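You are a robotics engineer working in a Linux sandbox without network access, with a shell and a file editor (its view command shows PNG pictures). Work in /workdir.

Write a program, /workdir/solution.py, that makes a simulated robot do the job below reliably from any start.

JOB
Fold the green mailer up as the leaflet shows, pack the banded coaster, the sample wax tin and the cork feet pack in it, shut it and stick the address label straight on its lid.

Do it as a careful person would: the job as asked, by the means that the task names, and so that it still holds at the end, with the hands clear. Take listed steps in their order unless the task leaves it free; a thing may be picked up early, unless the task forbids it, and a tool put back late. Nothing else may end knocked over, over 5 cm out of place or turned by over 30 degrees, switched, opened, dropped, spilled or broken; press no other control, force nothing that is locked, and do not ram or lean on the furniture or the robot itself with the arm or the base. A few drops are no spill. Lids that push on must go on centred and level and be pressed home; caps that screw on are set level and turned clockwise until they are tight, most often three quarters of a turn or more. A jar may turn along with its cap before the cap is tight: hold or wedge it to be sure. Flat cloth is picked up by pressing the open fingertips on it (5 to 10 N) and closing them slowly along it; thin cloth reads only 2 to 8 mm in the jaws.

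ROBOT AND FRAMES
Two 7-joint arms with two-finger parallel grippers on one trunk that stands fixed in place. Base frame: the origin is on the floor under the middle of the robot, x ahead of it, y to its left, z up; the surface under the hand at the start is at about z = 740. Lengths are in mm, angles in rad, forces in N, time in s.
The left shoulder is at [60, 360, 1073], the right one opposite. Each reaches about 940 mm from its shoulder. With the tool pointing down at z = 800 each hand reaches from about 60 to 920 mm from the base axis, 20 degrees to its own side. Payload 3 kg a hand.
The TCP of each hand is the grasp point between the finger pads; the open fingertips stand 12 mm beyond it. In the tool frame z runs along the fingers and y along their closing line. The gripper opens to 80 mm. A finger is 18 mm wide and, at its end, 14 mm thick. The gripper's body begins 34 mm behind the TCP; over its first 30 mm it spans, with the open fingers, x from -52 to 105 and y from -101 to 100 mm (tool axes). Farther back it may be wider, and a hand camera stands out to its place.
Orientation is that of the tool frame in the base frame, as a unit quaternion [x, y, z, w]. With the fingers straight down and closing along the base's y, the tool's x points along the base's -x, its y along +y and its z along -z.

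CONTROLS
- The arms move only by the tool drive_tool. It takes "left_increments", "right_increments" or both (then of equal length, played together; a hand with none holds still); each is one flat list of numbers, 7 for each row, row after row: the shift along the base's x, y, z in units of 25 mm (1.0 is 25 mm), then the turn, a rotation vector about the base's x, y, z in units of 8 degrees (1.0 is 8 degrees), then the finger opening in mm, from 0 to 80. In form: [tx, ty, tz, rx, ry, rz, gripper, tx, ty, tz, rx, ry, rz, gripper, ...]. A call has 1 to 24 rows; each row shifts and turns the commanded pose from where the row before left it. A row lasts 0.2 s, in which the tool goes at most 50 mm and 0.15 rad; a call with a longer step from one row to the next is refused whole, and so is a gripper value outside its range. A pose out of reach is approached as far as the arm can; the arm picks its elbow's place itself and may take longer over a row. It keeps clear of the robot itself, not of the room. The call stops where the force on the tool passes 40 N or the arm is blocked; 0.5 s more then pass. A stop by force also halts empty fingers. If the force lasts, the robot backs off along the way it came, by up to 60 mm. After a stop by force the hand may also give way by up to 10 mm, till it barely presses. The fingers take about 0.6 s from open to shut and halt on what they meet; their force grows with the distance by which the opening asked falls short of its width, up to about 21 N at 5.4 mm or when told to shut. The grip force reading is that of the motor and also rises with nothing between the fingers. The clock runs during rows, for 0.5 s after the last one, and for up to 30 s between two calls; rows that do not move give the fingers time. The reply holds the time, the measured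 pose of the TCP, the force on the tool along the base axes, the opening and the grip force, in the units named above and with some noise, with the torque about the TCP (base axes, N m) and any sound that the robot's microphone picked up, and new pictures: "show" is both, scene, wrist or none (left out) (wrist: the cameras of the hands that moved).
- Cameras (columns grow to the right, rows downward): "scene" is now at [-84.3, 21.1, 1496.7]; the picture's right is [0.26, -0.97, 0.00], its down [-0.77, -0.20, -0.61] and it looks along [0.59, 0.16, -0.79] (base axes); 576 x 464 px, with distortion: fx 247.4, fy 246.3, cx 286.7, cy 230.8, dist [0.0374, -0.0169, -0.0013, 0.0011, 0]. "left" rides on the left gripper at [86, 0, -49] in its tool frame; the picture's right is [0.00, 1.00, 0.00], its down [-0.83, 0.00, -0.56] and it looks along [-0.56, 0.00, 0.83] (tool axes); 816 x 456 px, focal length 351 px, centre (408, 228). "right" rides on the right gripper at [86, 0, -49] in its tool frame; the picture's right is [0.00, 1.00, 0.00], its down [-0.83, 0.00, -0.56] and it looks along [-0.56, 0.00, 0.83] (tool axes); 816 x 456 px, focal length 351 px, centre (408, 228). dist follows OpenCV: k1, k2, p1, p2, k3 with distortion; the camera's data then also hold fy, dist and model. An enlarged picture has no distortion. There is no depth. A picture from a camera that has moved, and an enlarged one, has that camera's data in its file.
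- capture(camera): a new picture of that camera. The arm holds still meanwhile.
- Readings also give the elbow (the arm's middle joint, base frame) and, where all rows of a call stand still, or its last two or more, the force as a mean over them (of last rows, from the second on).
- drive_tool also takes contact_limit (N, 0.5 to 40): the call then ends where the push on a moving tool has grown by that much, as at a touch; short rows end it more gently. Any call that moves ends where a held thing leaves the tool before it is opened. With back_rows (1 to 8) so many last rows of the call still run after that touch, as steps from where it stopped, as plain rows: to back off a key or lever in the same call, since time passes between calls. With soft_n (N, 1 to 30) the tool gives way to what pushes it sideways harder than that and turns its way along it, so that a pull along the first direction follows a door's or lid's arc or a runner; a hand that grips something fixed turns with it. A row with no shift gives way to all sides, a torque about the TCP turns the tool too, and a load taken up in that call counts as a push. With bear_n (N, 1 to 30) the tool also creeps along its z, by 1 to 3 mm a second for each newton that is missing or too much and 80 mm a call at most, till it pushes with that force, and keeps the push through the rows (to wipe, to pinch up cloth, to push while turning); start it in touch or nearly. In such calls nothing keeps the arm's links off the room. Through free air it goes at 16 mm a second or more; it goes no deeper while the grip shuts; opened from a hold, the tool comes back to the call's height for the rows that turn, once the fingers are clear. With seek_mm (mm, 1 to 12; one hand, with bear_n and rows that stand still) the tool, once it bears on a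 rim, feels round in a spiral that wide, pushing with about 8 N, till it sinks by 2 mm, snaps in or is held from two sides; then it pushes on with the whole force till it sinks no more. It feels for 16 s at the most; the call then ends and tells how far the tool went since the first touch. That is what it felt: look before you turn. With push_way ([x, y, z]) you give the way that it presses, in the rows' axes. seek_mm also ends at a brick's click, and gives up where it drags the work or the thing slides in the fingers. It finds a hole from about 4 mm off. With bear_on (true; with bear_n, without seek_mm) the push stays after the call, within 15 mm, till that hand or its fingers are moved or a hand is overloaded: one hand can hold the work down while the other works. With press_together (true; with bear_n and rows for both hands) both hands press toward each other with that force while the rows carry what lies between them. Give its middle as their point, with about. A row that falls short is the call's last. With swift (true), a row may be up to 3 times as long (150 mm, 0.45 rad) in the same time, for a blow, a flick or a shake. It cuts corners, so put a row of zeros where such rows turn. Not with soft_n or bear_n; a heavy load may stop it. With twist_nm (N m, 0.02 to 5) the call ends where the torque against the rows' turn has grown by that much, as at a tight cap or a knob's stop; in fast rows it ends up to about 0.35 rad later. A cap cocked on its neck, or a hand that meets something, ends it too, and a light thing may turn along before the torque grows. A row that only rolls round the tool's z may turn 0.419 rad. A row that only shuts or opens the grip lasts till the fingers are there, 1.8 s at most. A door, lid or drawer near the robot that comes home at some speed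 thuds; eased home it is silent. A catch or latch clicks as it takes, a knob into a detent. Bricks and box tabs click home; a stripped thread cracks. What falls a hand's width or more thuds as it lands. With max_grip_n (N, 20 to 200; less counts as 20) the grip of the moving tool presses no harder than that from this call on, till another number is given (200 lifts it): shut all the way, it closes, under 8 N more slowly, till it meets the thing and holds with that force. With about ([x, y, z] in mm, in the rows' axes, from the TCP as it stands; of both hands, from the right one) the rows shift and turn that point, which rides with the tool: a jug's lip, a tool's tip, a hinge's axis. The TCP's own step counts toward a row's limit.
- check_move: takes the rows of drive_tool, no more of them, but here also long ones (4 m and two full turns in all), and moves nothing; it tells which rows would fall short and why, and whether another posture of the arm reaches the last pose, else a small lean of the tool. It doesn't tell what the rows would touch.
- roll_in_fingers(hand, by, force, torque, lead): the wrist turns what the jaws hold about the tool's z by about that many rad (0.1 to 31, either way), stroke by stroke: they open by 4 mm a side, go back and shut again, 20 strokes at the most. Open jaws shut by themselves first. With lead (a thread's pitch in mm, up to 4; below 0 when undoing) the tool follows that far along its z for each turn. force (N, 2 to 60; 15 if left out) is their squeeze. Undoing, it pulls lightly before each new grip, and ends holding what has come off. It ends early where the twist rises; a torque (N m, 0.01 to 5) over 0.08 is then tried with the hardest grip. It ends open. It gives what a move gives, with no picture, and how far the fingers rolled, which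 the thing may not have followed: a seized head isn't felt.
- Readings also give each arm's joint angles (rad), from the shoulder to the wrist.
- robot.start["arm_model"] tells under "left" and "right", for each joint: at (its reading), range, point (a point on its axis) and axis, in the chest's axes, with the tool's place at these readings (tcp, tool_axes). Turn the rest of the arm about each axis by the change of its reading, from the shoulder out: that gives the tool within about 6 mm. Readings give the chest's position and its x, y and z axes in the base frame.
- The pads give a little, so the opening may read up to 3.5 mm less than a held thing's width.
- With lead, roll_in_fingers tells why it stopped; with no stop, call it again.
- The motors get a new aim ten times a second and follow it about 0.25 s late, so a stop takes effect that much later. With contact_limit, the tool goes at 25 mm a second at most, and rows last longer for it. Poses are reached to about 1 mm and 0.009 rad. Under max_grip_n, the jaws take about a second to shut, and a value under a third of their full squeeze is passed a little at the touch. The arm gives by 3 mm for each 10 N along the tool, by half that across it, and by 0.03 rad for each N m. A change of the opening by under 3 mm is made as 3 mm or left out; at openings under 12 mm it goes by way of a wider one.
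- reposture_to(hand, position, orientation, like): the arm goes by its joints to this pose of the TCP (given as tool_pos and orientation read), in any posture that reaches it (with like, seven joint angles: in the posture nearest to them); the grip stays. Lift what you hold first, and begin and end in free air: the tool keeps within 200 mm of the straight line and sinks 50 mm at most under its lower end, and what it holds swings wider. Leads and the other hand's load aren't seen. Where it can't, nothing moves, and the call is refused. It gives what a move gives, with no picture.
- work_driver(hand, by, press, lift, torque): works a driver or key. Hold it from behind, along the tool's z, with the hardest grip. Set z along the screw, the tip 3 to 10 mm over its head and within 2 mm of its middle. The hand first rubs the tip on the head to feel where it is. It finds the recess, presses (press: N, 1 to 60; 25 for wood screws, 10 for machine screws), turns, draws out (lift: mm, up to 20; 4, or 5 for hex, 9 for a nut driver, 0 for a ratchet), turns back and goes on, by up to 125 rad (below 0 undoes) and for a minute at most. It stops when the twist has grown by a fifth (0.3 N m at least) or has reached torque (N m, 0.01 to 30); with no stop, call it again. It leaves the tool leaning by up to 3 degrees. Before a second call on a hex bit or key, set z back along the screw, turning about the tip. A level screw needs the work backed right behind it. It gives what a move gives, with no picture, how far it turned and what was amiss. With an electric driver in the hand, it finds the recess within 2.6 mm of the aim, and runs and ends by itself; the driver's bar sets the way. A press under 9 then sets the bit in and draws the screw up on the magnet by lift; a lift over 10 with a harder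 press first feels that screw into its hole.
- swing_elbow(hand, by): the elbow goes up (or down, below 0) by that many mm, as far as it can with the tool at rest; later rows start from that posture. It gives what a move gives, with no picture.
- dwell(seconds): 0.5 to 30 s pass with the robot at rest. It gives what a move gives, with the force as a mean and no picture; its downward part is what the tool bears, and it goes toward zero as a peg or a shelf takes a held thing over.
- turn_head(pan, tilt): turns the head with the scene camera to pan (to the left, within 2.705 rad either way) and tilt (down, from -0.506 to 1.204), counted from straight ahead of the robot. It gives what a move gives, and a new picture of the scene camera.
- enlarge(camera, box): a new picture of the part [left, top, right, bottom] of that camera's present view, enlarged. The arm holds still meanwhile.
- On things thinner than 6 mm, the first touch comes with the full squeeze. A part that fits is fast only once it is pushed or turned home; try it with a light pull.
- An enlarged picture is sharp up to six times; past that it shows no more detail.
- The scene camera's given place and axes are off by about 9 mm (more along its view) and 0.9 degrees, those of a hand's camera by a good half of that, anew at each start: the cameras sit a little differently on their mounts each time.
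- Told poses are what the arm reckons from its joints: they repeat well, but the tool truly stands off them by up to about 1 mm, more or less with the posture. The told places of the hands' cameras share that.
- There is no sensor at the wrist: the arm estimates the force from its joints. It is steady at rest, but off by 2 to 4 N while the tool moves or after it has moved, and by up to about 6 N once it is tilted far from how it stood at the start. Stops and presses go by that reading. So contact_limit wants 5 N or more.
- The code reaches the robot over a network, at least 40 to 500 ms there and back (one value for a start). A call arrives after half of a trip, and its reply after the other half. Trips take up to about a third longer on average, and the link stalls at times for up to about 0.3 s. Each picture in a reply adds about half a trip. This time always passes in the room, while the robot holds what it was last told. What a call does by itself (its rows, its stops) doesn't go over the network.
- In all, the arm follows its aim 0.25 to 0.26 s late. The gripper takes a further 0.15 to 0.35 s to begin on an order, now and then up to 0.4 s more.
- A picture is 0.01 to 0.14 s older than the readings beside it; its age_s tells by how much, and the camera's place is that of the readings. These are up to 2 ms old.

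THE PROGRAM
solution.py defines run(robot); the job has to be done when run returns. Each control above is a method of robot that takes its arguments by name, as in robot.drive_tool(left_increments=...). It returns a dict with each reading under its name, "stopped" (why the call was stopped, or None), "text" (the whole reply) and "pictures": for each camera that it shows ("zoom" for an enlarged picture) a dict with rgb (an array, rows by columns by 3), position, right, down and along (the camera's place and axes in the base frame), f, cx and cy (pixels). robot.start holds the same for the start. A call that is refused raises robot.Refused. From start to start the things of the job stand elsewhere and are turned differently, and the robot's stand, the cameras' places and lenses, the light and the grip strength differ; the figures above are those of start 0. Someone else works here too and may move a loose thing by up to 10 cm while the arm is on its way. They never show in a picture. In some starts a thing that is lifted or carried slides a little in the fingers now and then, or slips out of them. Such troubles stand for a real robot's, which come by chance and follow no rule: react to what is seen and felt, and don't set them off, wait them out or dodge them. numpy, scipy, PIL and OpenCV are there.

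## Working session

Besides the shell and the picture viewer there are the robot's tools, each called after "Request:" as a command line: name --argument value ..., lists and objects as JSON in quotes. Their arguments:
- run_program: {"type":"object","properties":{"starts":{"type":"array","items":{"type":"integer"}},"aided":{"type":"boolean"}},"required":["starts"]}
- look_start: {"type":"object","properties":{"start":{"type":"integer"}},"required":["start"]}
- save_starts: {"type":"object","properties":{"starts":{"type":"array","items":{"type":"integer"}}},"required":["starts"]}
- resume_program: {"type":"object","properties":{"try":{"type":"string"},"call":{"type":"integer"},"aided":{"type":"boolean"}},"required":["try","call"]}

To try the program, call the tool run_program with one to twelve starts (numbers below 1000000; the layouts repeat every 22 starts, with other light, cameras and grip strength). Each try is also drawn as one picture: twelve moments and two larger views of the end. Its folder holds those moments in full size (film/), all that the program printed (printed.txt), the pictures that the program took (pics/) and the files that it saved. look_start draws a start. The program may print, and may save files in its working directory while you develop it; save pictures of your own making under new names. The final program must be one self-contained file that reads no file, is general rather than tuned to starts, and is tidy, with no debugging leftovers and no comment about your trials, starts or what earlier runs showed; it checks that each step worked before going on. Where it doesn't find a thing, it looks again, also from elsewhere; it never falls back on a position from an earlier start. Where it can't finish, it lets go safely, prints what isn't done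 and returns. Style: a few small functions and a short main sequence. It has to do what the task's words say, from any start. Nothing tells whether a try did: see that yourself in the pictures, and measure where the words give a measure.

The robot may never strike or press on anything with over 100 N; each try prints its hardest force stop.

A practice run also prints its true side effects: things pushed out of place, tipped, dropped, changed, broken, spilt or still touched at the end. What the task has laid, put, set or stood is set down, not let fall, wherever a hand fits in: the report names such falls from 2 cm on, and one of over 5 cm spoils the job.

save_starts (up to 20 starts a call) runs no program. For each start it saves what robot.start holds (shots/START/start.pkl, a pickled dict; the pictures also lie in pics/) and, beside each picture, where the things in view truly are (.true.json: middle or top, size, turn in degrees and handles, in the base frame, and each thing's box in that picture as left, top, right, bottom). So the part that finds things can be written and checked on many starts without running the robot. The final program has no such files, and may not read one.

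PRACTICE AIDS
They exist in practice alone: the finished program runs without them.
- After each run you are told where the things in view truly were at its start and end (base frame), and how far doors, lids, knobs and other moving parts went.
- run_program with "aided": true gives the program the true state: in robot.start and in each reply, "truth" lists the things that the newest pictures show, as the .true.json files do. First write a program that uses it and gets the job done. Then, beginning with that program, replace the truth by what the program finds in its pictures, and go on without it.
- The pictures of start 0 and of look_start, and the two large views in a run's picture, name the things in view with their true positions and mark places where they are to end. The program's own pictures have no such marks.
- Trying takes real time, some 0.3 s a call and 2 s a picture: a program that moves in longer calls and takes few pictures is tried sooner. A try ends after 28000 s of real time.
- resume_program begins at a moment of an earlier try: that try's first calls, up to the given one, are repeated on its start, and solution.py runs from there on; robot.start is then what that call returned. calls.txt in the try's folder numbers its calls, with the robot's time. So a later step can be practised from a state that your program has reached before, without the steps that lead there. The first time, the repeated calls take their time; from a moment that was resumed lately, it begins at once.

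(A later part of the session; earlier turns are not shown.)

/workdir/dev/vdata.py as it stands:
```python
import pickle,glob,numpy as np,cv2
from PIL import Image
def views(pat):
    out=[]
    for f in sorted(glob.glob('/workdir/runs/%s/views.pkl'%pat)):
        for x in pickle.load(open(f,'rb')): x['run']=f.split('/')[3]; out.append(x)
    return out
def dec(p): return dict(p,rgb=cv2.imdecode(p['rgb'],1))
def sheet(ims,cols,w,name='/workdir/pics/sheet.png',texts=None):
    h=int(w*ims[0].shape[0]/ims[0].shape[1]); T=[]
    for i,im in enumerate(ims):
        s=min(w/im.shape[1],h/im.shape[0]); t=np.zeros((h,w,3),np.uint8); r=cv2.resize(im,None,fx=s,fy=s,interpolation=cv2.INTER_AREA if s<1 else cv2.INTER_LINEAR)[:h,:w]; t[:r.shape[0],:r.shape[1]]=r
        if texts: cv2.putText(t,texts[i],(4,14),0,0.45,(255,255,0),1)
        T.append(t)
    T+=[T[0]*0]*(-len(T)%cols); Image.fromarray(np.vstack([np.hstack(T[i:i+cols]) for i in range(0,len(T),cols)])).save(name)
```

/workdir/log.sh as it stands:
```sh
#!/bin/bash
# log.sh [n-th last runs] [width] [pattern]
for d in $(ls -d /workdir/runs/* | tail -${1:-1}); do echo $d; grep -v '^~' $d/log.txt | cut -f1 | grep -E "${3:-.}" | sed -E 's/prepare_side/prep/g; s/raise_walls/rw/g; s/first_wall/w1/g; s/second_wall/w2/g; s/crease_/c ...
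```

Request:
run_program --starts '[182,184,12,13,14,15,16,17,18,19,20,21]' --aided false

```text
start 182: the program ran to its end; ended at 381 s after 140 calls; force stops 1, the hardest at 40 N; side effects: none; picture: runs/148_start182/film.png
truly, at the start (base frame, mm): green mailer middle [411.0, 77.0, 741.0], turned -110.0 degrees; banded coaster middle [440.0, 392.0, 791.0], turned 0.0 degrees; green mailer inside top [414.0, 76.0, 743.0], turned -110.0 degrees; sample wax tin middle [311.0, 281.0, 748.0], turned 62.0 degrees; cork feet pack middle [729.0, 258.0, 748.0], turned -16.0 degrees; address label middle [445.0, -345.0, 815.0], turned -95.0 degrees; coaster stand middle [440.0, 392.0, 748.0], turned -77.0 degrees; green mailer left inner wall middle [483.0, 275.0, 741.0], turned to 0.0 degrees (shut 90.0, open 0.0); green mailer right lid wing middle [553.0, -99.0, 741.0], turned to 0.0 degrees (shut 90.0, open 0.0); green mailer left wall top middle [470.0, 241.0, 741.0], turned to 0.0 degrees (shut 90.0, open 0.0); green mailer tuck flap middle [679.0, -21.0, 741.0], turned to -0.0 degrees (shut 90.0, open 0.0); green mailer lid middle [592.0, 11.0, 741.0], turned to -0.0 degrees (shut 90.0, open 0.0); green mailer left outer wall middle [458.0, 206.0, 741.0], turned to 0.0 degrees (shut 90.0, open 0.0); green mailer right back ear middle [457.0, -77.0, 741.0], turned to 0.0 degrees (shut 90.0, open 0.0); mailer leaflet middle [665.0, -352.0, 873.0], turned -87.0 degrees; green mailer left front ear middle [364.0, 231.0, 741.0], turned to -0.0 degrees (shut 90.0, open 0.0)
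truly, at the end (base frame, mm): green mailer middle [355.0, -1.0, 798.0], turned -101.0 degrees; banded coaster middle [440.0, 392.0, 791.0], turned 0.0 degrees; green mailer inside top [358.0, -1.0, 795.0], turned -101.0 degrees; sample wax tin middle [311.0, 281.0, 748.0], turned 62.0 degrees; cork feet pack middle [729.0, 258.0, 748.0], turned -16.0 degrees; address label middle [445.0, -345.0, 815.0], turned -95.0 degrees; small gauge middle [457.0, 748.0, 768.0], turned -90.0 degrees; coaster stand middle [440.0, 392.0, 748.0], turned -77.0 degrees; label feeder middle [471.0, -348.0, 777.0], turned -95.0 degrees
truly, parts that move: green mailer left inner wall turns from 90 (shut) to 0 (open) degrees: 0 at the start, 0 to 0 on the way, -0 at the end; green mailer right lid wing turns from 90 (shut) to 0 (open) degrees: 0 at the start, 0 to 0.2 on the way, 0.2 at the end; green mailer left wall top turns from 90 (shut) to 0 (open) degrees: 0 at the start, 0 to 0 on the way, -0 at the end; green mailer tuck flap turns from 90 (shut) to 0 (open) degrees: -0 at the start, -0 to 0.6 on the way, 0.6 at the end; green mailer lid turns from 90 (shut) to 0 (open) degrees: -0 at the start, -1.8 to 0.4 on the way, -0.3 at the end; green mailer left outer wall turns from 90 (shut) to 0 (open) degrees: 0 at the start, -0.1 to 1.5 on the way, 0.2 at the end; green mailer right back ear turns from 90 (shut) to 0 (open) degrees: 0 at the start, 0 to 0.5 on the way, 0.5 at the end; green mailer left front ear turns from 90 (shut) to 0 (open) degrees: -0 at the start, -0 to 151.4 on the way, 86.9 at the end

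start 184: the program ran to its end; ended at 730 s after 414 calls; force stops 0; side effects: pk feet is still touched; picture: runs/148_start184/film.png
truly, at the start (base frame, mm): green mailer middle [521.0, -11.0, 741.0], turned -75.0 degrees; banded coaster middle [477.0, 285.0, 791.0], turned 0.0 degrees; green mailer inside top [524.0, -10.0, 743.0], turned -75.0 degrees; sample wax tin middle [613.0, 237.0, 748.0], turned -112.0 degrees; cork feet pack middle [812.0, 240.0, 748.0], turned 109.0 degrees; address label middle [443.0, -394.0, 815.0], turned -124.0 degrees; green mailer right outer wall middle [557.0, -143.0, 741.0], turned to 0.0 degrees (shut 90.0, open 0.0); green mailer right wall top middle [567.0, -179.0, 741.0], turned to 0.0 degrees (shut 90.0, open 0.0); green mailer right front ear middle [462.0, -161.0, 741.0], turned to -0.0 degrees (shut 90.0, open 0.0); green mailer right inner wall middle [577.0, -214.0, 741.0], turned to 0.0 degrees (shut 90.0, open 0.0); green mailer right back ear middle [648.0, -110.0, 741.0], turned to 0.0 degrees (shut 90.0, open 0.0); green mailer front wall middle [427.0, -37.0, 741.0], turned to 0.0 degrees (shut 90.0, open 0.0); coaster stand middle [477.0, 285.0, 748.0], turned -102.0 degrees; green mailer back wall middle [615.0, 15.0, 741.0], turned to -0.0 degrees (shut 90.0, open 0.0); green mailer left inner wall middle [464.0, 191.0, 741.0], turned to 0.0 degrees (shut 90.0, open 0.0); green mailer right lid wing middle [739.0, -72.0, 741.0], turned to 0.0 degrees (shut 90.0, open 0.0)
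truly, at the end (base frame, mm): green mailer middle [515.0, -39.0, 741.0], turned -90.0 degrees; banded coaster middle [519.0, -71.0, 749.0], turned -89.0 degrees; green mailer inside top [519.0, -39.0, 743.0], turned -90.0 degrees; sample wax tin middle [527.0, -67.0, 763.0], turned -51.0 degrees; cork feet pack middle [845.0, 306.0, 748.0], turned 109.0 degrees; address label middle [443.0, -394.0, 815.0], turned -124.0 degrees; green mailer left lid wing middle [582.0, 78.0, 872.0], turned to -0.9 degrees (shut 90.0, open 0.0); coaster stand middle [476.0, 284.0, 748.0], turned -102.0 degrees; label feeder middle [464.0, -408.0, 777.0], turned -124.0 degrees; green mailer left outer wall middle [515.0, 64.0, 775.0], turned to 89.6 degrees (shut 90.0, open 0.0); green mailer left inner wall middle [515.0, 57.0, 775.0], turned to 88.9 degrees (shut 90.0, open 0.0); green mailer left wall top middle [515.0, 61.0, 808.0], turned to 90.4 degrees (shut 90.0, open 0.0); green mailer back wall middle [579.0, -39.0, 775.0], turned to 89.3 degrees (shut 90.0, open 0.0); green mailer lid middle [581.0, -39.0, 871.0], turned to -0.5 degrees (shut 90.0, open 0.0)
truly, parts that move: green mailer right outer wall turns from 90 (shut) to 0 (open) degrees: 0 at the start, -1.2 to 90.4 on the way, 89.6 at the end; green mailer right wall top turns from 90 (shut) to 0 (open) degrees: 0 at the start, 0 to 94.9 on the way, 92.9 at the end; green mailer right front ear turns from 90 (shut) to 0 (open) degrees: -0 at the start, -0 to 148.4 on the way, 89.6 at the end; green mailer right inner wall turns from 90 (shut) to 0 (open) degrees: 0 at the start, 0 to 126.6 on the way, 86.5 at the end; green mailer right back ear turns from 90 (shut) to 0 (open) degrees: 0 at the start, 0 to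 153.6 on the way, 89.5 at the end; green mailer front wall turns from 90 (shut) to 0 (open) degrees: 0 at the start, -24.4 to 121.1 on the way, 89.3 at the end; green mailer back wall turns from 90 (shut) to 0 (open) degrees: -0 at the start, -0 to 136.1 on the way, 89.3 at the end; green mailer left inner wall turns from 90 (shut) to 0 (open) degrees: 0 at the start, -0.1 to 108.6 on the way, 88.9 at the end

start 12: the program ran to its end; ended at 909 s after 456 calls; force stops 0; side effects: none; picture: runs/148_start12/film.png
truly, at the start (base frame, mm): green mailer middle [497.0, 104.0, 741.0], turned -111.0 degrees; banded coaster middle [551.0, 389.0, 791.0], turned -90.0 degrees; green mailer inside top [500.0, 103.0, 743.0], turned -111.0 degrees; sample wax tin middle [764.0, 218.0, 748.0], turned -81.0 degrees; cork feet pack middle [711.0, 391.0, 748.0], turned -120.0 degrees; address label middle [546.0, -353.0, 815.0], turned -61.0 degrees; coaster stand middle [551.0, 389.0, 748.0], turned -77.0 degrees; green mailer left front ear middle [454.0, 259.0, 741.0], turned to -0.0 degrees (shut 90.0, open 0.0); green mailer left inner wall middle [573.0, 300.0, 741.0], turned to 0.0 degrees (shut 90.0, open 0.0); green mailer right wall top middle [433.0, -58.0, 741.0], turned to 0.0 degrees (shut 90.0, open 0.0); green mailer left wall top middle [560.0, 266.0, 741.0], turned to 0.0 degrees (shut 90.0, open 0.0); green mailer right inner wall middle [420.0, -91.0, 741.0], turned to 0.0 degrees (shut 90.0, open 0.0); green mailer right outer wall middle [447.0, -23.0, 741.0], turned to 0.0 degrees (shut 90.0, open 0.0); green mailer right back ear middle [539.0, -51.0, 741.0], turned to 0.0 degrees (shut 90.0, open 0.0); green mailer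 left outer wall middle [547.0, 232.0, 741.0], turned to 0.0 degrees (shut 90.0, open 0.0); green mailer right front ear middle [360.0, 19.0, 741.0], turned to -0.0 degrees (shut 90.0, open 0.0)
truly, at the end (base frame, mm): green mailer middle [522.0, 54.0, 741.0], turned -89.0 degrees; address label middle [519.0, 54.0, 808.0], turned -89.0 degrees; rod pad middle [397.0, 750.0, 759.0], turned -90.0 degrees
truly, parts that move: green mailer left front ear turns from 90 (shut) to 0 (open) degrees: -0 at the start, -0 to 148.9 on the way, 89.6 at the end; green mailer left inner wall turns from 90 (shut) to 0 (open) degrees: 0 at the start, 0 to 102.6 on the way, 89.2 at the end; green mailer right wall top turns from 90 (shut) to 0 (open) degrees: 0 at the start, 0 to 97.2 on the way, 89.7 at the end; green mailer left wall top turns from 90 (shut) to 0 (open) degrees: 0 at the start, 0 to 98.1 on the way, 90.2 at the end; green mailer right inner wall turns from 90 (shut) to 0 (open) degrees: 0 at the start, 0 to 105.7 on the way, 89.7 at the end; green mailer right outer wall turns from 90 (shut) to 0 (open) degrees: 0 at the start, -1.7 to 90.4 on the way, 89.6 at the end; green mailer right back ear turns from 90 (shut) to 0 (open) degrees: 0 at the start, 0 to 156 on the way, 89.6 at the end; green mailer left outer wall turns from 90 (shut) to 0 (open) degrees: 0 at the start, 0 to 90.4 on the way, 89.6 at the end

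start 13: the program ran to its end; ended at 949 s after 472 calls; force stops 0; side effects: none; picture: runs/148_start13/film.png
truly, at the start (base frame, mm): green mailer middle [472.0, 161.0, 741.0], turned -78.0 degrees; banded coaster middle [383.0, 439.0, 791.0], turned -90.0 degrees; green mailer inside top [476.0, 162.0, 743.0], turned -78.0 degrees; sample wax tin middle [758.0, 398.0, 748.0], turned 2.0 degrees; cork feet pack middle [570.0, 418.0, 748.0], turned -51.0 degrees; address label middle [464.0, -275.0, 815.0], turned -66.0 degrees; green mailer right wall top middle [507.0, -9.0, 741.0], turned to 0.0 degrees (shut 90.0, open 0.0); green mailer right outer wall middle [500.0, 27.0, 741.0], turned to 0.0 degrees (shut 90.0, open 0.0); green mailer right inner wall middle [514.0, -45.0, 741.0], turned to 0.0 degrees (shut 90.0, open 0.0); green mailer right back ear middle [592.0, 54.0, 741.0], turned to 0.0 degrees (shut 90.0, open 0.0); green mailer left inner wall middle [429.0, 367.0, 741.0], turned to 0.0 degrees (shut 90.0, open 0.0); coaster stand middle [383.0, 439.0, 748.0], turned -75.0 degrees; green mailer right front ear middle [404.0, 15.0, 741.0], turned to -0.0 degrees (shut 90.0, open 0.0); green mailer left wall top middle [437.0, 331.0, 741.0], turned to 0.0 degrees (shut 90.0, open 0.0); green mailer left back ear middle [540.0, 306.0, 741.0], turned to 0.0 degrees (shut 90.0, open 0.0); green mailer right lid wing middle [686.0, 86.0, 741.0], turned to 0.0 degrees (shut 90.0, open 0.0)
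truly, at the end (base frame, mm): green mailer middle [471.0, -14.0, 741.0], turned -89.0 degrees; address label middle [474.0, -14.0, 808.0], turned -89.0 degrees; coaster stand middle [383.0, 439.0, 748.0], turned -75.0 degrees
truly, parts that move: green mailer right wall top turns from 90 (shut) to 0 (open) degrees: 0 at the start, 0 to 92 on the way, 88.9 at the end; green mailer right outer wall turns from 90 (shut) to 0 (open) degrees: 0 at the start, -2 to 90.4 on the way, 89.6 at the end; green mailer right inner wall turns from 90 (shut) to 0 (open) degrees: 0 at the start, 0 to 132.3 on the way, 90.5 at the end; green mailer right back ear turns from 90 (shut) to 0 (open) degrees: 0 at the start, 0 to 155.6 on the way, 89.5 at the end; green mailer left inner wall turns from 90 (shut) to 0 (open) degrees: 0 at the start, 0 to 104.1 on the way, 89.7 at the end; green mailer right front ear turns from 90 (shut) to 0 (open) degrees: -0 at the start, -0 to 150 on the way, 89.6 at the end; green mailer left wall top turns from 90 (shut) to 0 (open) degrees: 0 at the start, 0 to 98.6 on the way, 89.7 at the end; green mailer left back ear turns from 90 (shut) to 0 (open) degrees: 0 at the start, 0 to 154.6 on the way, 89.6 at the end

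start 14: the program ran to its end; ended at 861 s after 453 calls; force stops 0; side effects: none; picture: runs/148_start14/film.png
truly, at the start (base frame, mm): green mailer middle [518.0, -19.0, 741.0], turned -67.0 degrees; banded coaster middle [526.0, 302.0, 791.0], turned -90.0 degrees; green mailer inside top [522.0, -17.0, 743.0], turned -67.0 degrees; sample wax tin middle [790.0, 236.0, 748.0], turned 50.0 degrees; cork feet pack middle [655.0, 314.0, 748.0], turned -114.0 degrees; address label middle [608.0, -381.0, 815.0], turned -75.0 degrees; green mailer right inner wall middle [599.0, -213.0, 741.0], turned to 0.0 degrees (shut 90.0, open 0.0); green mailer right wall top middle [585.0, -180.0, 741.0], turned to 0.0 degrees (shut 90.0, open 0.0); green mailer right front ear middle [479.0, -175.0, 741.0], turned to -0.0 degrees (shut 90.0, open 0.0); green mailer right outer wall middle [571.0, -146.0, 741.0], turned to 0.0 degrees (shut 90.0, open 0.0); coaster stand middle [526.0, 302.0, 748.0], turned -109.0 degrees; label feeder middle [633.0, -375.0, 777.0], turned -75.0 degrees; green mailer right back ear middle [656.0, -101.0, 741.0], turned to 0.0 degrees (shut 90.0, open 0.0); green mailer left inner wall middle [438.0, 175.0, 741.0], turned to 0.0 degrees (shut 90.0, open 0.0); green mailer front wall middle [428.0, -56.0, 741.0], turned to 0.0 degrees (shut 90.0, open 0.0); green mailer left wall top middle [452.0, 142.0, 741.0], turned to 0.0 degrees (shut 90.0, open 0.0)
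truly, at the end (base frame, mm): green mailer middle [496.0, -24.0, 741.0], turned -90.0 degrees; address label middle [495.0, -24.0, 808.0], turned -89.0 degrees; rod pad middle [447.0, 700.0, 759.0], turned -90.0 degrees
truly, parts that move: green mailer right inner wall turns from 90 (shut) to 0 (open) degrees: 0 at the start, 0 to 133.9 on the way, 87.9 at the end; green mailer right wall top turns from 90 (shut) to 0 (open) degrees: 0 at the start, 0 to 95 on the way, 91.5 at the end; green mailer right front ear turns from 90 (shut) to 0 (open) degrees: -0 at the start, -0 to 149.2 on the way, 89.6 at the end; green mailer right outer wall turns from 90 (shut) to 0 (open) degrees: 0 at the start, -2.2 to 90.4 on the way, 89.6 at the end; green mailer right back ear turns from 90 (shut) to 0 (open) degrees: 0 at the start, 0 to 155.6 on the way, 89.6 at the end; green mailer left inner wall turns from 90 (shut) to 0 (open) degrees: 0 at the start, 0 to 103.2 on the way, 89.1 at the end; green mailer front wall turns from 90 (shut) to 0 (open) degrees: 0 at the start, -26.8 to 119 on the way, 89.4 at the end; green mailer left wall top turns from 90 (shut) to 0 (open) degrees: 0 at the start, 0 to 98.4 on the way, 90.3 at the end

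start 15: the program ran to its end; ended at 550 s after 305 calls; force stops 0; side effects: none; picture: runs/148_start15/film.png
truly, at the start (base frame, mm): green mailer middle [453.0, 106.0, 741.0], turned -80.0 degrees; banded coaster middle [520.0, 409.0, 791.0], turned -90.0 degrees; green mailer inside top [457.0, 107.0, 743.0], turned -80.0 degrees; sample wax tin middle [432.0, 490.0, 748.0], turned 0.0 degrees; cork feet pack middle [615.0, 517.0, 748.0], turned -43.0 degrees; address label middle [544.0, -291.0, 815.0], turned -96.0 degrees; green mailer right lid wing middle [665.0, 24.0, 741.0], turned to 0.0 degrees (shut 90.0, open 0.0); green mailer right back ear middle [570.0, -4.0, 741.0], turned to 0.0 degrees (shut 90.0, open 0.0); green mailer right wall top middle [483.0, -65.0, 741.0], turned to 0.0 degrees (shut 90.0, open 0.0); green mailer right outer wall middle [477.0, -29.0, 741.0], turned to 0.0 degrees (shut 90.0, open 0.0); green mailer right inner wall middle [490.0, -101.0, 741.0], turned to 0.0 degrees (shut 90.0, open 0.0); green mailer lid middle [644.0, 140.0, 741.0], turned to -0.0 degrees (shut 90.0, open 0.0); green mailer back wall middle [549.0, 123.0, 741.0], turned to -0.0 degrees (shut 90.0, open 0.0); green mailer left inner wall middle [417.0, 313.0, 741.0], turned to 0.0 degrees (shut 90.0, open 0.0); green mailer tuck flap middle [735.0, 156.0, 741.0], turned to -0.0 degrees (shut 90.0, open 0.0); green mailer left wall top middle [423.0, 277.0, 741.0], turned to 0.0 degrees (shut 90.0, open 0.0)
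truly, at the end (base frame, mm): green mailer middle [498.0, 72.0, 741.0], turned -90.0 degrees; banded coaster middle [520.0, 409.0, 791.0], turned -90.0 degrees; green mailer inside top [502.0, 72.0, 743.0], turned -90.0 degrees; address label middle [544.0, -291.0, 815.0], turned -96.0 degrees; label feeder middle [570.0, -294.0, 777.0], turned -96.0 degrees; green mailer right front ear middle [463.0, -28.0, 774.0], turned to 89.6 degrees (shut 90.0, open 0.0); green mailer right wall top middle [498.0, -28.0, 809.0], turned to 89.5 degrees (shut 90.0, open 0.0); green mailer right outer wall middle [498.0, -31.0, 775.0], turned to 89.6 degrees (shut 90.0, open 0.0); green mailer right inner wall middle [498.0, -24.0, 776.0], turned to 89.9 degrees (shut 90.0, open 0.0); green mailer right lid wing middle [565.0, -45.0, 872.0], turned to -1.3 degrees (shut 90.0, open 0.0)
truly, parts that move: green mailer right lid wing turns from 90 (shut) to 0 (open) degrees: 0 at the start, -1.4 to 0.2 on the way, -1.3 at the end; green mailer right back ear turns from 90 (shut) to 0 (open) degrees: 0 at the start, 0 to 155 on the way, 89.6 at the end; green mailer right wall top turns from 90 (shut) to 0 (open) degrees: 0 at the start, 0 to 90.6 on the way, 89.5 at the end; green mailer right outer wall turns from 90 (shut) to 0 (open) degrees: 0 at the start, -0.4 to 90.4 on the way, 89.6 at the end; green mailer right inner wall turns from 90 (shut) to 0 (open) degrees: 0 at the start, 0 to 109.6 on the way, 89.9 at the end; green mailer lid turns from 90 (shut) to 0 (open) degrees: -0 at the start, -7.6 to 8.5 on the way, -0.6 at the end; green mailer back wall turns from 90 (shut) to 0 (open) degrees: -0 at the start, -0 to 135.4 on the way, 89.3 at the end; green mailer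 left inner wall turns from 90 (shut) to 0 (open) degrees: 0 at the start, 0 to 104.6 on the way, 88.8 at the end

start 16: the program ran to its end; ended at 957 s after 510 calls; force stops 0; side effects: none; picture: runs/148_start16/film.png
truly, at the start (base frame, mm): green mailer middle [417.0, -18.0, 741.0], turned -68.0 degrees; banded coaster middle [380.0, 313.0, 791.0], turned 0.0 degrees; green mailer inside top [420.0, -16.0, 743.0], turned -68.0 degrees; sample wax tin middle [555.0, 348.0, 748.0], turned 22.0 degrees; cork feet pack middle [561.0, 254.0, 748.0], turned -22.0 degrees; address label middle [425.0, -403.0, 815.0], turned -76.0 degrees; green mailer right back ear middle [554.0, -101.0, 741.0], turned to 0.0 degrees (shut 90.0, open 0.0); green mailer right wall top middle [482.0, -179.0, 741.0], turned to 0.0 degrees (shut 90.0, open 0.0); green mailer right inner wall middle [496.0, -212.0, 741.0], turned to 0.0 degrees (shut 90.0, open 0.0); green mailer right outer wall middle [468.0, -145.0, 741.0], turned to 0.0 degrees (shut 90.0, open 0.0); green mailer right lid wing middle [641.0, -53.0, 741.0], turned to 0.0 degrees (shut 90.0, open 0.0); coaster stand middle [380.0, 313.0, 748.0], turned -115.0 degrees; green mailer left back ear middle [457.0, 138.0, 741.0], turned to 0.0 degrees (shut 90.0, open 0.0); green mailer back wall middle [507.0, 19.0, 741.0], turned to -0.0 degrees (shut 90.0, open 0.0); green mailer left lid wing middle [553.0, 164.0, 741.0], turned to 0.0 degrees (shut 90.0, open 0.0); green mailer left inner wall middle [338.0, 177.0, 741.0], turned to 0.0 degrees (shut 90.0, open 0.0)
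truly, at the end (base frame, mm): green mailer middle [468.0, -16.0, 741.0], turned -89.0 degrees; address label middle [467.0, -16.0, 808.0], turned -89.0 degrees; rod pad middle [347.0, 700.0, 759.0], turned -90.0 degrees; label feeder middle [451.0, -396.0, 777.0], turned -76.0 degrees; small gauge middle [507.0, 698.0, 768.0], turned -90.0 degrees; nut board middle [437.0, 758.0, 750.0], turned -90.0 degrees; coaster stand middle [380.0, 313.0, 748.0], turned -115.0 degrees
truly, parts that move: green mailer right back ear turns from 90 (shut) to 0 (open) degrees: 0 at the start, 0 to 155.3 on the way, 89.6 at the end; green mailer right wall top turns from 90 (shut) to 0 (open) degrees: 0 at the start, 0 to 94.6 on the way, 91.3 at the end; green mailer right inner wall turns from 90 (shut) to 0 (open) degrees: 0 at the start, 0 to 126.7 on the way, 88.1 at the end; green mailer right outer wall turns from 90 (shut) to 0 (open) degrees: 0 at the start, -1.9 to 90.4 on the way, 89.6 at the end; green mailer right lid wing turns from 90 (shut) to 0 (open) degrees: 0 at the start, -1.5 to 149.8 on the way, 89.1 at the end; green mailer left back ear turns from 90 (shut) to 0 (open) degrees: 0 at the start, 0 to 154.9 on the way, 89.6 at the end; green mailer back wall turns from 90 (shut) to 0 (open) degrees: -0 at the start, -0 to 137.1 on the way, 90.6 at the end; green mailer left lid wing turns from 90 (shut) to 0 (open) degrees: 0 at the start, -0.9 to 155 on the way, 90.5 at the end

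start 17: the program ran to its end; ended at 869 s after 460 calls; force stops 0; side effects: none; picture: runs/148_start17/film.png
truly, at the start (base frame, mm): green mailer middle [462.0, 85.0, 741.0], turned -79.0 degrees; banded coaster middle [580.0, 379.0, 791.0], turned -90.0 degrees; green mailer inside top [466.0, 86.0, 743.0], turned -79.0 degrees; sample wax tin middle [648.0, 496.0, 748.0], turned -39.0 degrees; cork feet pack middle [694.0, 353.0, 748.0], turned 112.0 degrees; address label middle [489.0, -304.0, 815.0], turned -71.0 degrees; green mailer left inner wall middle [422.0, 291.0, 741.0], turned to 0.0 degrees (shut 90.0, open 0.0); green mailer left wall top middle [429.0, 255.0, 741.0], turned to 0.0 degrees (shut 90.0, open 0.0); coaster stand middle [580.0, 379.0, 748.0], turned -128.0 degrees; green mailer right back ear middle [581.0, -23.0, 741.0], turned to 0.0 degrees (shut 90.0, open 0.0); green mailer left outer wall middle [436.0, 219.0, 741.0], turned to 0.0 degrees (shut 90.0, open 0.0); green mailer right lid wing middle [675.0, 7.0, 741.0], turned to 0.0 degrees (shut 90.0, open 0.0); green mailer right outer wall middle [488.0, -50.0, 741.0], turned to 0.0 degrees (shut 90.0, open 0.0); green mailer right wall top middle [495.0, -86.0, 741.0], turned to 0.0 degrees (shut 90.0, open 0.0); green mailer back wall middle [558.0, 104.0, 741.0], turned to -0.0 degrees (shut 90.0, open 0.0); green mailer left back ear middle [532.0, 230.0, 741.0], turned to 0.0 degrees (shut 90.0, open 0.0)
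truly, at the end (base frame, mm): green mailer middle [526.0, 52.0, 741.0], turned -90.0 degrees; address label middle [525.0, 53.0, 808.0], turned -89.0 degrees; rod pad middle [397.0, 800.0, 759.0], turned -90.0 degrees
truly, parts that move: green mailer left inner wall turns from 90 (shut) to 0 (open) degrees: 0 at the start, -0.1 to 105.9 on the way, 90.3 at the end; green mailer left wall top turns from 90 (shut) to 0 (open) degrees: 0 at the start, -0.1 to 98.4 on the way, 89.1 at the end; green mailer right back ear turns from 90 (shut) to 0 (open) degrees: 0 at the start, 0 to 155.7 on the way, 89.6 at the end; green mailer left outer wall turns from 90 (shut) to 0 (open) degrees: 0 at the start, 0 to 90.4 on the way, 89.6 at the end; green mailer right lid wing turns from 90 (shut) to 0 (open) degrees: 0 at the start, -1.4 to 154 on the way, 89.8 at the end; green mailer right outer wall turns from 90 (shut) to 0 (open) degrees: 0 at the start, -2.1 to 90.4 on the way, 89.6 at the end; green mailer right wall top turns from 90 (shut) to 0 (open) degrees: 0 at the start, 0 to 94.9 on the way, 91.3 at the end; green mailer back wall turns from 90 (shut) to 0 (open) degrees: -0 at the start, -0 to 137.4 on the way, 90.7 at the end

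start 18: the program ran to its end; ended at 930 s after 466 calls; force stops 0; side effects: none; picture: runs/148_start18/film.png
truly, at the start (base frame, mm): green mailer middle [550.0, 120.0, 741.0], turned -106.0 degrees; banded coaster middle [476.0, 417.0, 791.0], turned 0.0 degrees; green mailer inside top [554.0, 119.0, 743.0], turned -106.0 degrees; sample wax tin middle [652.0, 509.0, 748.0], turned -14.0 degrees; cork feet pack middle [753.0, 317.0, 748.0], turned 21.0 degrees; address label middle [422.0, -256.0, 815.0], turned -113.0 degrees; green mailer right wall top middle [504.0, -47.0, 741.0], turned to 0.0 degrees (shut 90.0, open 0.0); green mailer right inner wall middle [494.0, -82.0, 741.0], turned to 0.0 degrees (shut 90.0, open 0.0); green mailer right outer wall middle [513.0, -12.0, 741.0], turned to 0.0 degrees (shut 90.0, open 0.0); green mailer right back ear middle [608.0, -30.0, 741.0], turned to 0.0 degrees (shut 90.0, open 0.0); green mailer right front ear middle [423.0, 22.0, 741.0], turned to -0.0 degrees (shut 90.0, open 0.0); green mailer right lid wing middle [706.0, -45.0, 741.0], turned to 0.0 degrees (shut 90.0, open 0.0); label feeder middle [446.0, -266.0, 777.0], turned -113.0 degrees; green mailer back wall middle [644.0, 94.0, 741.0], turned to -0.0 degrees (shut 90.0, open 0.0); coaster stand middle [476.0, 417.0, 748.0], turned -53.0 degrees; green mailer front wall middle [457.0, 146.0, 741.0], turned to 0.0 degrees (shut 90.0, open 0.0)
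truly, at the end (base frame, mm): green mailer middle [518.0, 56.0, 741.0], turned -90.0 degrees; address label middle [516.0, 55.0, 808.0], turned -89.0 degrees; coaster stand middle [476.0, 417.0, 748.0], turned -53.0 degrees; rod pad middle [397.0, 800.0, 759.0], turned -90.0 degrees
truly, parts that move: green mailer right wall top turns from 90 (shut) to 0 (open) degrees: 0 at the start, 0 to 95.7 on the way, 89.1 at the end; green mailer right inner wall turns from 90 (shut) to 0 (open) degrees: 0 at the start, 0 to 109.2 on the way, 90.3 at the end; green mailer right outer wall turns from 90 (shut) to 0 (open) degrees: 0 at the start, -1.9 to 90.4 on the way, 89.6 at the end; green mailer right back ear turns from 90 (shut) to 0 (open) degrees: 0 at the start, 0 to 155.5 on the way, 89.6 at the end; green mailer right front ear turns from 90 (shut) to 0 (open) degrees: -0 at the start, -0 to 150.3 on the way, 89.6 at the end; green mailer right lid wing turns from 90 (shut) to 0 (open) degrees: 0 at the start, -1.4 to 153.3 on the way, 89.6 at the end; green mailer back wall turns from 90 (shut) to 0 (open) degrees: -0 at the start, -0 to 137.1 on the way, 90.7 at the end; green mailer front wall turns from 90 (shut) to 0 (open) degrees: 0 at the start, -25.4 to 120.7 on the way, 89.4 at the end

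start 19: the program ran to its end; ended at 853 s after 460 calls; force stops 0; side effects: none; picture: runs/148_start19/film.png
truly, at the start (base frame, mm): green mailer middle [448.0, -34.0, 741.0], turned -96.0 degrees; banded coaster middle [451.0, 292.0, 791.0], turned 0.0 degrees; green mailer inside top [452.0, -34.0, 743.0], turned -96.0 degrees; sample wax tin middle [772.0, 320.0, 748.0], turned -174.0 degrees; cork feet pack middle [693.0, 400.0, 748.0], turned 179.0 degrees; address label middle [542.0, -414.0, 815.0], turned -73.0 degrees; coaster stand middle [451.0, 292.0, 748.0], turned -89.0 degrees; green mailer left inner wall middle [470.0, 175.0, 741.0], turned to 0.0 degrees (shut 90.0, open 0.0); green mailer left wall top middle [467.0, 139.0, 741.0], turned to 0.0 degrees (shut 90.0, open 0.0); green mailer left outer wall middle [463.0, 102.0, 741.0], turned to 0.0 degrees (shut 90.0, open 0.0); green mailer left front ear middle [366.0, 104.0, 741.0], turned to -0.0 degrees (shut 90.0, open 0.0); green mailer back wall middle [545.0, -44.0, 741.0], turned to -0.0 degrees (shut 90.0, open 0.0); green mailer left back ear middle [557.0, 84.0, 741.0], turned to 0.0 degrees (shut 90.0, open 0.0); green mailer right back ear middle [530.0, -172.0, 741.0], turned to 0.0 degrees (shut 90.0, open 0.0); green mailer right outer wall middle [433.0, -170.0, 741.0], turned to 0.0 degrees (shut 90.0, open 0.0); green mailer right lid wing middle [629.0, -171.0, 741.0], turned to 0.0 degrees (shut 90.0, open 0.0)
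truly, at the end (base frame, mm): green mailer middle [507.0, -19.0, 741.0], turned -90.0 degrees; address label middle [506.0, -21.0, 808.0], turned -89.0 degrees; rod pad middle [397.0, 700.0, 759.0], turned -90.0 degrees; small gauge middle [557.0, 698.0, 768.0], turned -90.0 degrees; label feeder middle [567.0, -407.0, 777.0], turned -73.0 degrees
truly, parts that move: green mailer left inner wall turns from 90 (shut) to 0 (open) degrees: 0 at the start, 0 to 109.5 on the way, 90.2 at the end; green mailer left wall top turns from 90 (shut) to 0 (open) degrees: 0 at the start, -0.1 to 98.4 on the way, 89.1 at the end; green mailer left outer wall turns from 90 (shut) to 0 (open) degrees: 0 at the start, 0 to 90.3 on the way, 89.6 at the end; green mailer left front ear turns from 90 (shut) to 0 (open) degrees: -0 at the start, -0 to 148.1 on the way, 89.6 at the end; green mailer back wall turns from 90 (shut) to 0 (open) degrees: -0 at the start, -0 to 136.3 on the way, 90.6 at the end; green mailer left back ear turns from 90 (shut) to 0 (open) degrees: 0 at the start, 0 to 154.5 on the way, 89.6 at the end; green mailer right back ear turns from 90 (shut) to 0 (open) degrees: 0 at the start, 0 to 154.5 on the way, 89.6 at the end; green mailer right outer wall turns from 90 (shut) to 0 (open) degrees: 0 at the start, -1.2 to 90.4 on the way, 89.6 at the end

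start 20: the program ran to its end; ended at 854 s after 463 calls; force stops 1, the hardest at 40 N; side effects: none; picture: runs/148_start20/film.png
truly, at the start (base frame, mm): green mailer middle [538.0, 107.0, 741.0], turned -89.0 degrees; banded coaster middle [514.0, 466.0, 791.0], turned -90.0 degrees; green mailer inside top [542.0, 107.0, 743.0], turned -89.0 degrees; sample wax tin middle [715.0, 392.0, 748.0], turned -175.0 degrees; cork feet pack middle [634.0, 436.0, 748.0], turned -119.0 degrees; address label middle [542.0, -256.0, 815.0], turned -79.0 degrees; green mailer right outer wall middle [540.0, -30.0, 741.0], turned to 0.0 degrees (shut 90.0, open 0.0); green mailer right wall top middle [540.0, -67.0, 741.0], turned to 0.0 degrees (shut 90.0, open 0.0); green mailer right back ear middle [636.0, -21.0, 741.0], turned to 0.0 degrees (shut 90.0, open 0.0); green mailer right inner wall middle [541.0, -104.0, 741.0], turned to 0.0 degrees (shut 90.0, open 0.0); coaster stand middle [514.0, 466.0, 748.0], turned -74.0 degrees; green mailer right front ear middle [443.0, -24.0, 741.0], turned to -0.0 degrees (shut 90.0, open 0.0); green mailer back wall middle [635.0, 108.0, 741.0], turned to -0.0 degrees (shut 90.0, open 0.0); green mailer left inner wall middle [534.0, 317.0, 741.0], turned to 0.0 degrees (shut 90.0, open 0.0); green mailer right lid wing middle [734.0, -7.0, 741.0], turned to 0.0 degrees (shut 90.0, open 0.0); green mailer left front ear middle [439.0, 234.0, 741.0], turned to -0.0 degrees (shut 90.0, open 0.0)
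truly, at the end (base frame, mm): green mailer middle [523.0, 59.0, 741.0], turned -90.0 degrees; address label middle [524.0, 59.0, 808.0], turned -89.0 degrees; coaster stand middle [514.0, 466.0, 748.0], turned -74.0 degrees; rod pad middle [397.0, 800.0, 759.0], turned -90.0 degrees
truly, parts that move: green mailer right outer wall turns from 90 (shut) to 0 (open) degrees: 0 at the start, -0.3 to 90.4 on the way, 89.6 at the end; green mailer right wall top turns from 90 (shut) to 0 (open) degrees: 0 at the start, 0 to 95.9 on the way, 88.6 at the end; green mailer right back ear turns from 90 (shut) to 0 (open) degrees: 0 at the start, 0 to 154.7 on the way, 89.5 at the end; green mailer right inner wall turns from 90 (shut) to 0 (open) degrees: 0 at the start, 0 to 110 on the way, 90.7 at the end; green mailer right front ear turns from 90 (shut) to 0 (open) degrees: -0 at the start, -0 to 148.4 on the way, 89.6 at the end; green mailer back wall turns from 90 (shut) to 0 (open) degrees: -0 at the start, -0 to 135.1 on the way, 90.6 at the end; green mailer left inner wall turns from 90 (shut) to 0 (open) degrees: 0 at the start, 0 to 109.4 on the way, 90.2 at the end; green mailer right lid wing turns from 90 (shut) to 0 (open) degrees: 0 at the start, -1.4 to 151.8 on the way, 89.4 at the end

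start 21: the program ran to its end; ended at 909 s after 459 calls; force stops 0; side effects: none; picture: runs/148_start21/film.png
truly, at the start (base frame, mm): green mailer middle [444.0, -21.0, 741.0], turned -79.0 degrees; banded coaster middle [414.0, 353.0, 791.0], turned -90.0 degrees; green mailer inside top [448.0, -20.0, 743.0], turned -79.0 degrees; sample wax tin middle [574.0, 345.0, 748.0], turned 170.0 degrees; cork feet pack middle [681.0, 352.0, 748.0], turned -23.0 degrees; address label middle [485.0, -379.0, 815.0], turned -106.0 degrees; green mailer right back ear middle [562.0, -129.0, 741.0], turned to 0.0 degrees (shut 90.0, open 0.0); green mailer right outer wall middle [469.0, -155.0, 741.0], turned to 0.0 degrees (shut 90.0, open 0.0); green mailer right wall top middle [476.0, -192.0, 741.0], turned to 0.0 degrees (shut 90.0, open 0.0); green mailer right lid wing middle [657.0, -99.0, 741.0], turned to 0.0 degrees (shut 90.0, open 0.0); green mailer back wall middle [540.0, -2.0, 741.0], turned to -0.0 degrees (shut 90.0, open 0.0); green mailer right inner wall middle [483.0, -227.0, 741.0], turned to 0.0 degrees (shut 90.0, open 0.0); green mailer lid middle [634.0, 15.0, 741.0], turned to -0.0 degrees (shut 90.0, open 0.0); coaster stand middle [414.0, 353.0, 748.0], turned -104.0 degrees; green mailer right front ear middle [373.0, -165.0, 741.0], turned to -0.0 degrees (shut 90.0, open 0.0); green mailer left inner wall middle [404.0, 186.0, 741.0], turned to 0.0 degrees (shut 90.0, open 0.0)
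truly, at the end (base frame, mm): green mailer middle [478.0, -9.0, 741.0], turned -89.0 degrees; address label middle [479.0, -11.0, 808.0], turned -89.0 degrees; rod pad middle [347.0, 700.0, 759.0], turned -90.0 degrees; small gauge middle [507.0, 698.0, 768.0], turned -90.0 degrees; label feeder middle [510.0, -386.0, 777.0], turned -106.0 degrees; coaster stand middle [414.0, 353.0, 748.0], turned -104.0 degrees; nut board middle [437.0, 758.0, 750.0], turned -90.0 degrees
truly, parts that move: green mailer right back ear turns from 90 (shut) to 0 (open) degrees: 0 at the start, 0 to 154.2 on the way, 89.6 at the end; green mailer right outer wall turns from 90 (shut) to 0 (open) degrees: 0 at the start, -1.6 to 90.4 on the way, 89.6 at the end; green mailer right wall top turns from 90 (shut) to 0 (open) degrees: 0 at the start, 0 to 94.1 on the way, 90.9 at the end; green mailer right lid wing turns from 90 (shut) to 0 (open) degrees: 0 at the start, -1.4 to 149.2 on the way, 89.1 at the end; green mailer back wall turns from 90 (shut) to 0 (open) degrees: -0 at the start, -0 to 136.8 on the way, 90.8 at the end; green mailer right inner wall turns from 90 (shut) to 0 (open) degrees: 0 at the start, 0 to 128.6 on the way, 88.5 at the end; green mailer lid turns from 90 (shut) to 0 (open) degrees: -0 at the start, -9.2 to 91.4 on the way, 91.4 at the end; green mailer right front ear turns from 90 (shut) to 0 (open) degrees: -0 at the start, -0 to 149.5 on the way, 89.6 at the end
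```

```bash
cd /workdir; ./log.sh 12 200 'SNAG|Trouble|Not done|END|GAP|label_on_lid|heard|leant|PINCH|hardest|REFUSED'
```

```text
/workdir/runs/148_start12
#214 NOTE close_side/w1:11 ['heard: click, click']
#252 NOTE close_side/w2:12 ['heard: click, click']
GAP -3.9
@406 stick_label label_on_lid None score [0.01]
PINCH (-1, 38, 30)
@430 stick_label label_on_lid [ 0.  -3.7  0.5] score [0.86]
@454 smooth_label label_on_lid [-0.  -4.   0.5] score [0.85]
END t=908 calls=456
/workdir/runs/148_start13
#220 NOTE close_side/w1:11 ['heard: click, click']
#257 NOTE close_side/w2:12 ['heard: click, click']
SNAG 300 the tin is not in the fingers |  | [] None None? L [-1  1 -1] 0.0 R [ 1  0 -1] 36.3
Trouble: the tin is not in the fingers
GAP -3.8
@422 stick_label label_on_lid None score [0.1]
PINCH (-1, 38, 30)
@446 stick_label label_on_lid [0.8 1.5 0.5] score [0.82]
@470 smooth_label label_on_lid [1.2 1.5 0.5] score [0.84]
END t=948 calls=472
/workdir/runs/148_start14
#215 NOTE close_side/w1:11 ['heard: click, click']
#252 NOTE close_side/w2:12 ['heard: click, click']
GAP -3.6
@403 stick_label label_on_lid None score [0.01]
PINCH (-1, 52, 30)
@427 stick_label label_on_lid [ 0.8 -1.   0.5] score [0.88]
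@451 smooth_label label_on_lid [ 1.2 -2.5  0.5] score [0.86]
END t=860 calls=453
/workdir/runs/148_start15
#215 NOTE close_side/w1:11 ['heard: click, click']
#253 NOTE close_side/w2:12 ['heard: click, click']
SNAG 268 the coaster is not where it was |  | [] None None? L [0 3 1] 47.5 R [ 0 -2  4] 36.5
Trouble: the coaster is not where it was
SNAG 280 the coaster is not where it was |  | [] None None? L [-1  3  1] 47.5 R [ 2 -1  2] 36.5
Trouble: the coaster is not where it was
SNAG 292 the coaster is not where it was |  | [] None None? L [0 2 1] 47.5 R [1 0 2] 36.5
Trouble: the coaster is not where it was
SNAG 304 the coaster is not where it was |  | [] None None? L [-1  2  3] 47.5 R [ 0 -1  3] 36.5
END t=549 calls=305
/workdir/runs/148_start16
#227 NOTE close_side/w1:11 ['heard: click, click']
#264 NOTE close_side/w2:12 ['heard: click, click']
GAP -4.2
@418 stick_label label_on_lid None score [0.01]
SNAG 429 the label is not in the fingers |  | [] None None? L [ 1 -2 -1] 0.0 R [ 1 -2 -1] 60.6
Trouble: the label is not in the fingers
@435 stick_label label_on_lid None score [0.01]
SNAG 446 the label is not in the fingers |  | [] None None? L [ 2 -2 -1] 0.0 R [ 1 -2  0] 60.6
Trouble: the label is not in the fingers
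@452 stick_label label_on_lid None score [0.01]
REFUSED stick_label/take_label:1 reposture_to it found no way there; nothing moved [0.6, 0.95, 1.17, 1.37, -1.81, 1.26, -2.66]
REFUSED stick_label/take_label:1 reposture_to it found no way there; nothing moved [0.53, 1.12, 1.39, 1.38, -2.01, 1.41, -2.71]
REFUSED stick_label/take_label:1 reposture_to it found no way there; nothing moved [0.72, 0.8, 0.9, 1.37, -1.6, 1.11, -2.65]
REFUSED stick_label/take_label:1 reposture_to it found no way there; nothing moved [0.91, 0.68, 0.56, 1.37, -1.38, 0.96, -2.66]
REFUSED stick_label/take_label:1 reposture_to it found no way there; nothing moved [0.51, 1.31, 1.59, 1.4, -2.22, 1.55, -2.77]
PINCH (-1, 45, 30)
@479 stick_label label_on_lid [ 0.8 -1.5  0.5] score [0.88]
@503 smooth_label label_on_lid [ 1.5 -2.2  0.5] score [0.87]
END t=956 calls=505
/workdir/runs/148_start17
#222 NOTE close_side/w1:11 ['heard: click, click']
#259 NOTE close_side/w2:12 ['heard: click, click']
GAP -4.1
@410 stick_label label_on_lid None score [0.01]
PINCH (-1, 38, 30)
@434 stick_label label_on_lid [-0.  -1.5  0.5] score [0.87]
@458 smooth_label label_on_lid [-0.  -1.5  0.5] score [0.87]
END t=868 calls=460
/workdir/runs/148_start18
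#217 NOTE close_side/w1:11 ['heard: click, click']
#255 NOTE close_side/w2:12 ['heard: click, click']
GAP -4.1
@416 stick_label label_on_lid None score [0.01]
PINCH (-1, 38, 22)
@440 stick_label label_on_lid [ 0.8 -1.8  0.5] score [0.87]
@464 smooth_label label_on_lid [ 0.8 -3.   0.5] score [0.86]
END t=929 calls=466
/workdir/runs/148_start182
SNAG 128 the mailer does not look as it should |  | [] None None? L [0 0 0] 0.0 R [0 1 0] 35.6
Trouble: the mailer does not look as it should
Trouble: the mailer does not look as it should
Trouble: the mailer does not look as it should
Trouble: the mailer does not look as it should
Not done: fold the left ears in; fold the right ears in; crease the right flap; roll the right wall over; roll the left wall over; pack the coaster; pack the tin; pack the cork feet; fold the left win
END t=381 calls=140
/workdir/runs/148_start184
#227 NOTE close_side/w1:11 ['heard: click, click']
#267 NOTE close_side/w2:12 ['heard: click, click']
SNAG 338 a move was stopped: stopped in row 4 (left hand): the held thing left the tool; the commanded pose is now the measured one |  | [] None None? L [ 1 -1  1] 0.0 R [-1  3  0] 36.1
Trouble: a move was stopped: stopped in row 4 (left hand): the held thing left the tool; the commanded pose is now the measured one
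SNAG 364 the cork is not in the fingers |  | [] None None? L [-1  0  2] 64.9 R [-1  2  0] 36.1
Trouble: the cork is not in the fingers
SNAG 387 the cork is not where it was |  | [] None None? L [0 0 3] 79.0 R [0 2 0] 36.1
Trouble: the cork is not where it was
SNAG 413 the cork is not in the fingers |  | [] None None? L [-2 -1  1] 64.8 R [-1  1 -1] 36.1
END t=729 calls=414
/workdir/runs/148_start19
#221 NOTE close_side/w1:11 ['heard: click, click']
#259 NOTE close_side/w2:12 ['heard: click, click']
GAP -3.9
@410 stick_label label_on_lid None score [0.01]
PINCH (-1, 52, 30)
@434 stick_label label_on_lid [ 2.7 -2.2  0.5] score [0.86]
@458 smooth_label label_on_lid [ 2.  -3.   0.5] score [0.83]
END t=852 calls=460
/workdir/runs/148_start20
#221 NOTE close_side/w1:11 ['heard: click, click']
#259 NOTE close_side/w2:12 ['heard: click, click']
GAP -4.4
@413 stick_label label_on_lid None score [0.01]
PINCH (-1, 38, 30)
@437 stick_label label_on_lid [0.  0.  0.5] score [0.84]
@461 smooth_label label_on_lid [0.  0.  0.5] score [0.84]
END t=853 calls=463
/workdir/runs/148_start21
#221 NOTE close_side/w1:11 ['heard: click, click']
#258 NOTE close_side/w2:12 ['heard: click, click']
GAP -4.1
@409 stick_label label_on_lid None score [0.01]
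PINCH (-1, 38, 22)
@433 stick_label label_on_lid [1.8 2.2 0.5] score [0.87]
@457 smooth_label label_on_lid [ 2.2 -0.   0.5] score [0.85]
END t=908 calls=459
```

```bash
cd /workdir; grep -E 'pack|GRIP' runs/148_start15/log.txt | cut -f1 | cut -c1-160 | head -24; cat dev/look.py | head -40; ls runs/148_start15/pics | tail -12
```

```text
STEP 7 call 262 t=481 pack 
@262 pack/pick find coaster [ 283.2 -336. ] -90 score [0.52, 0.59]
GRIP coaster (0, 12, 48, 0) z [   0.    0. -100.] x [-100.    1.    0.] crowd 0
~265 pack/pick:4  L [-3  2  2] 25.4 R [ 0 -2  3] 36.5 
~266 pack/pick:4  L [0 3 1] 47.5 R [ 0 -2  4] 36.5 
@266 pack/pick refine  score [0.23]
@274 pack/pick find coaster [ 282.5 -336.7] -91 score [0.52, 0.59]
GRIP coaster (0, 12, 48, 0) z [   0.    0. -100.] x [-100.    2.    0.] crowd 0
~277 pack/pick:4  L [-1  4 -1] 61.6 R [ 2 -1  2] 36.5 
~278 pack/pick:4  L [-1  3  1] 47.5 R [ 2 -1  2] 36.5 
@278 pack/pick refine  score [0.23]
@286 pack/pick find coaster [ 283.2 -336.5] -90 score [0.52, 0.59]
GRIP coaster (0, 12, 48, 0) z [   0.    0. -100.] x [-100.   -0.    0.] crowd 0
~289 pack/pick:4  L [-2  4  0] 61.6 R [0 0 2] 36.5 
~290 pack/pick:4  L [0 2 1] 47.5 R [1 0 2] 36.5 
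@290 pack/pick refine  score [0.25]
@298 pack/pick find coaster [ 282.5 -336.5] -90 score [0.51, 0.59]
GRIP coaster (0, 12, 48, 0) z [   0.    0. -100.] x [-100.    1.    0.] crowd 0
~301 pack/pick:4  L [-1  2  0] 61.6 R [ 1 -1  4] 36.5 
~302 pack/pick:4  L [-1  2  3] 47.5 R [ 0 -1  3] 36.5 
@302 pack/pick refine  score [0.24]
"""look.py RUN call,call,... [cols width]: pictures of logged looks"""
from vdata import *
import sys
V=views(sys.argv[1]+'*'); cs=[int(c) for c in sys.argv[2].split(',')]; ims=[];tx=[]
for x in V:
    if x['call'] in cs:
        for c,p in x['pics']: ims.append(dec(p)['rgb']); tx.append('%d %s'%(x['call'],c))
sheet(ims,int(sys.argv[3]) if len(sys.argv)>3 else 3,int(sys.argv[4]) if len(sys.argv)>4 else 600,texts=tx)
340_zoom.json
340_zoom.png
341_zoom.json
341_zoom.png
342_zoom.json
342_zoom.png
345_left.json
345_left.png
346_scene.json
346_scene.png
347_zoom.json
347_zoom.png
```

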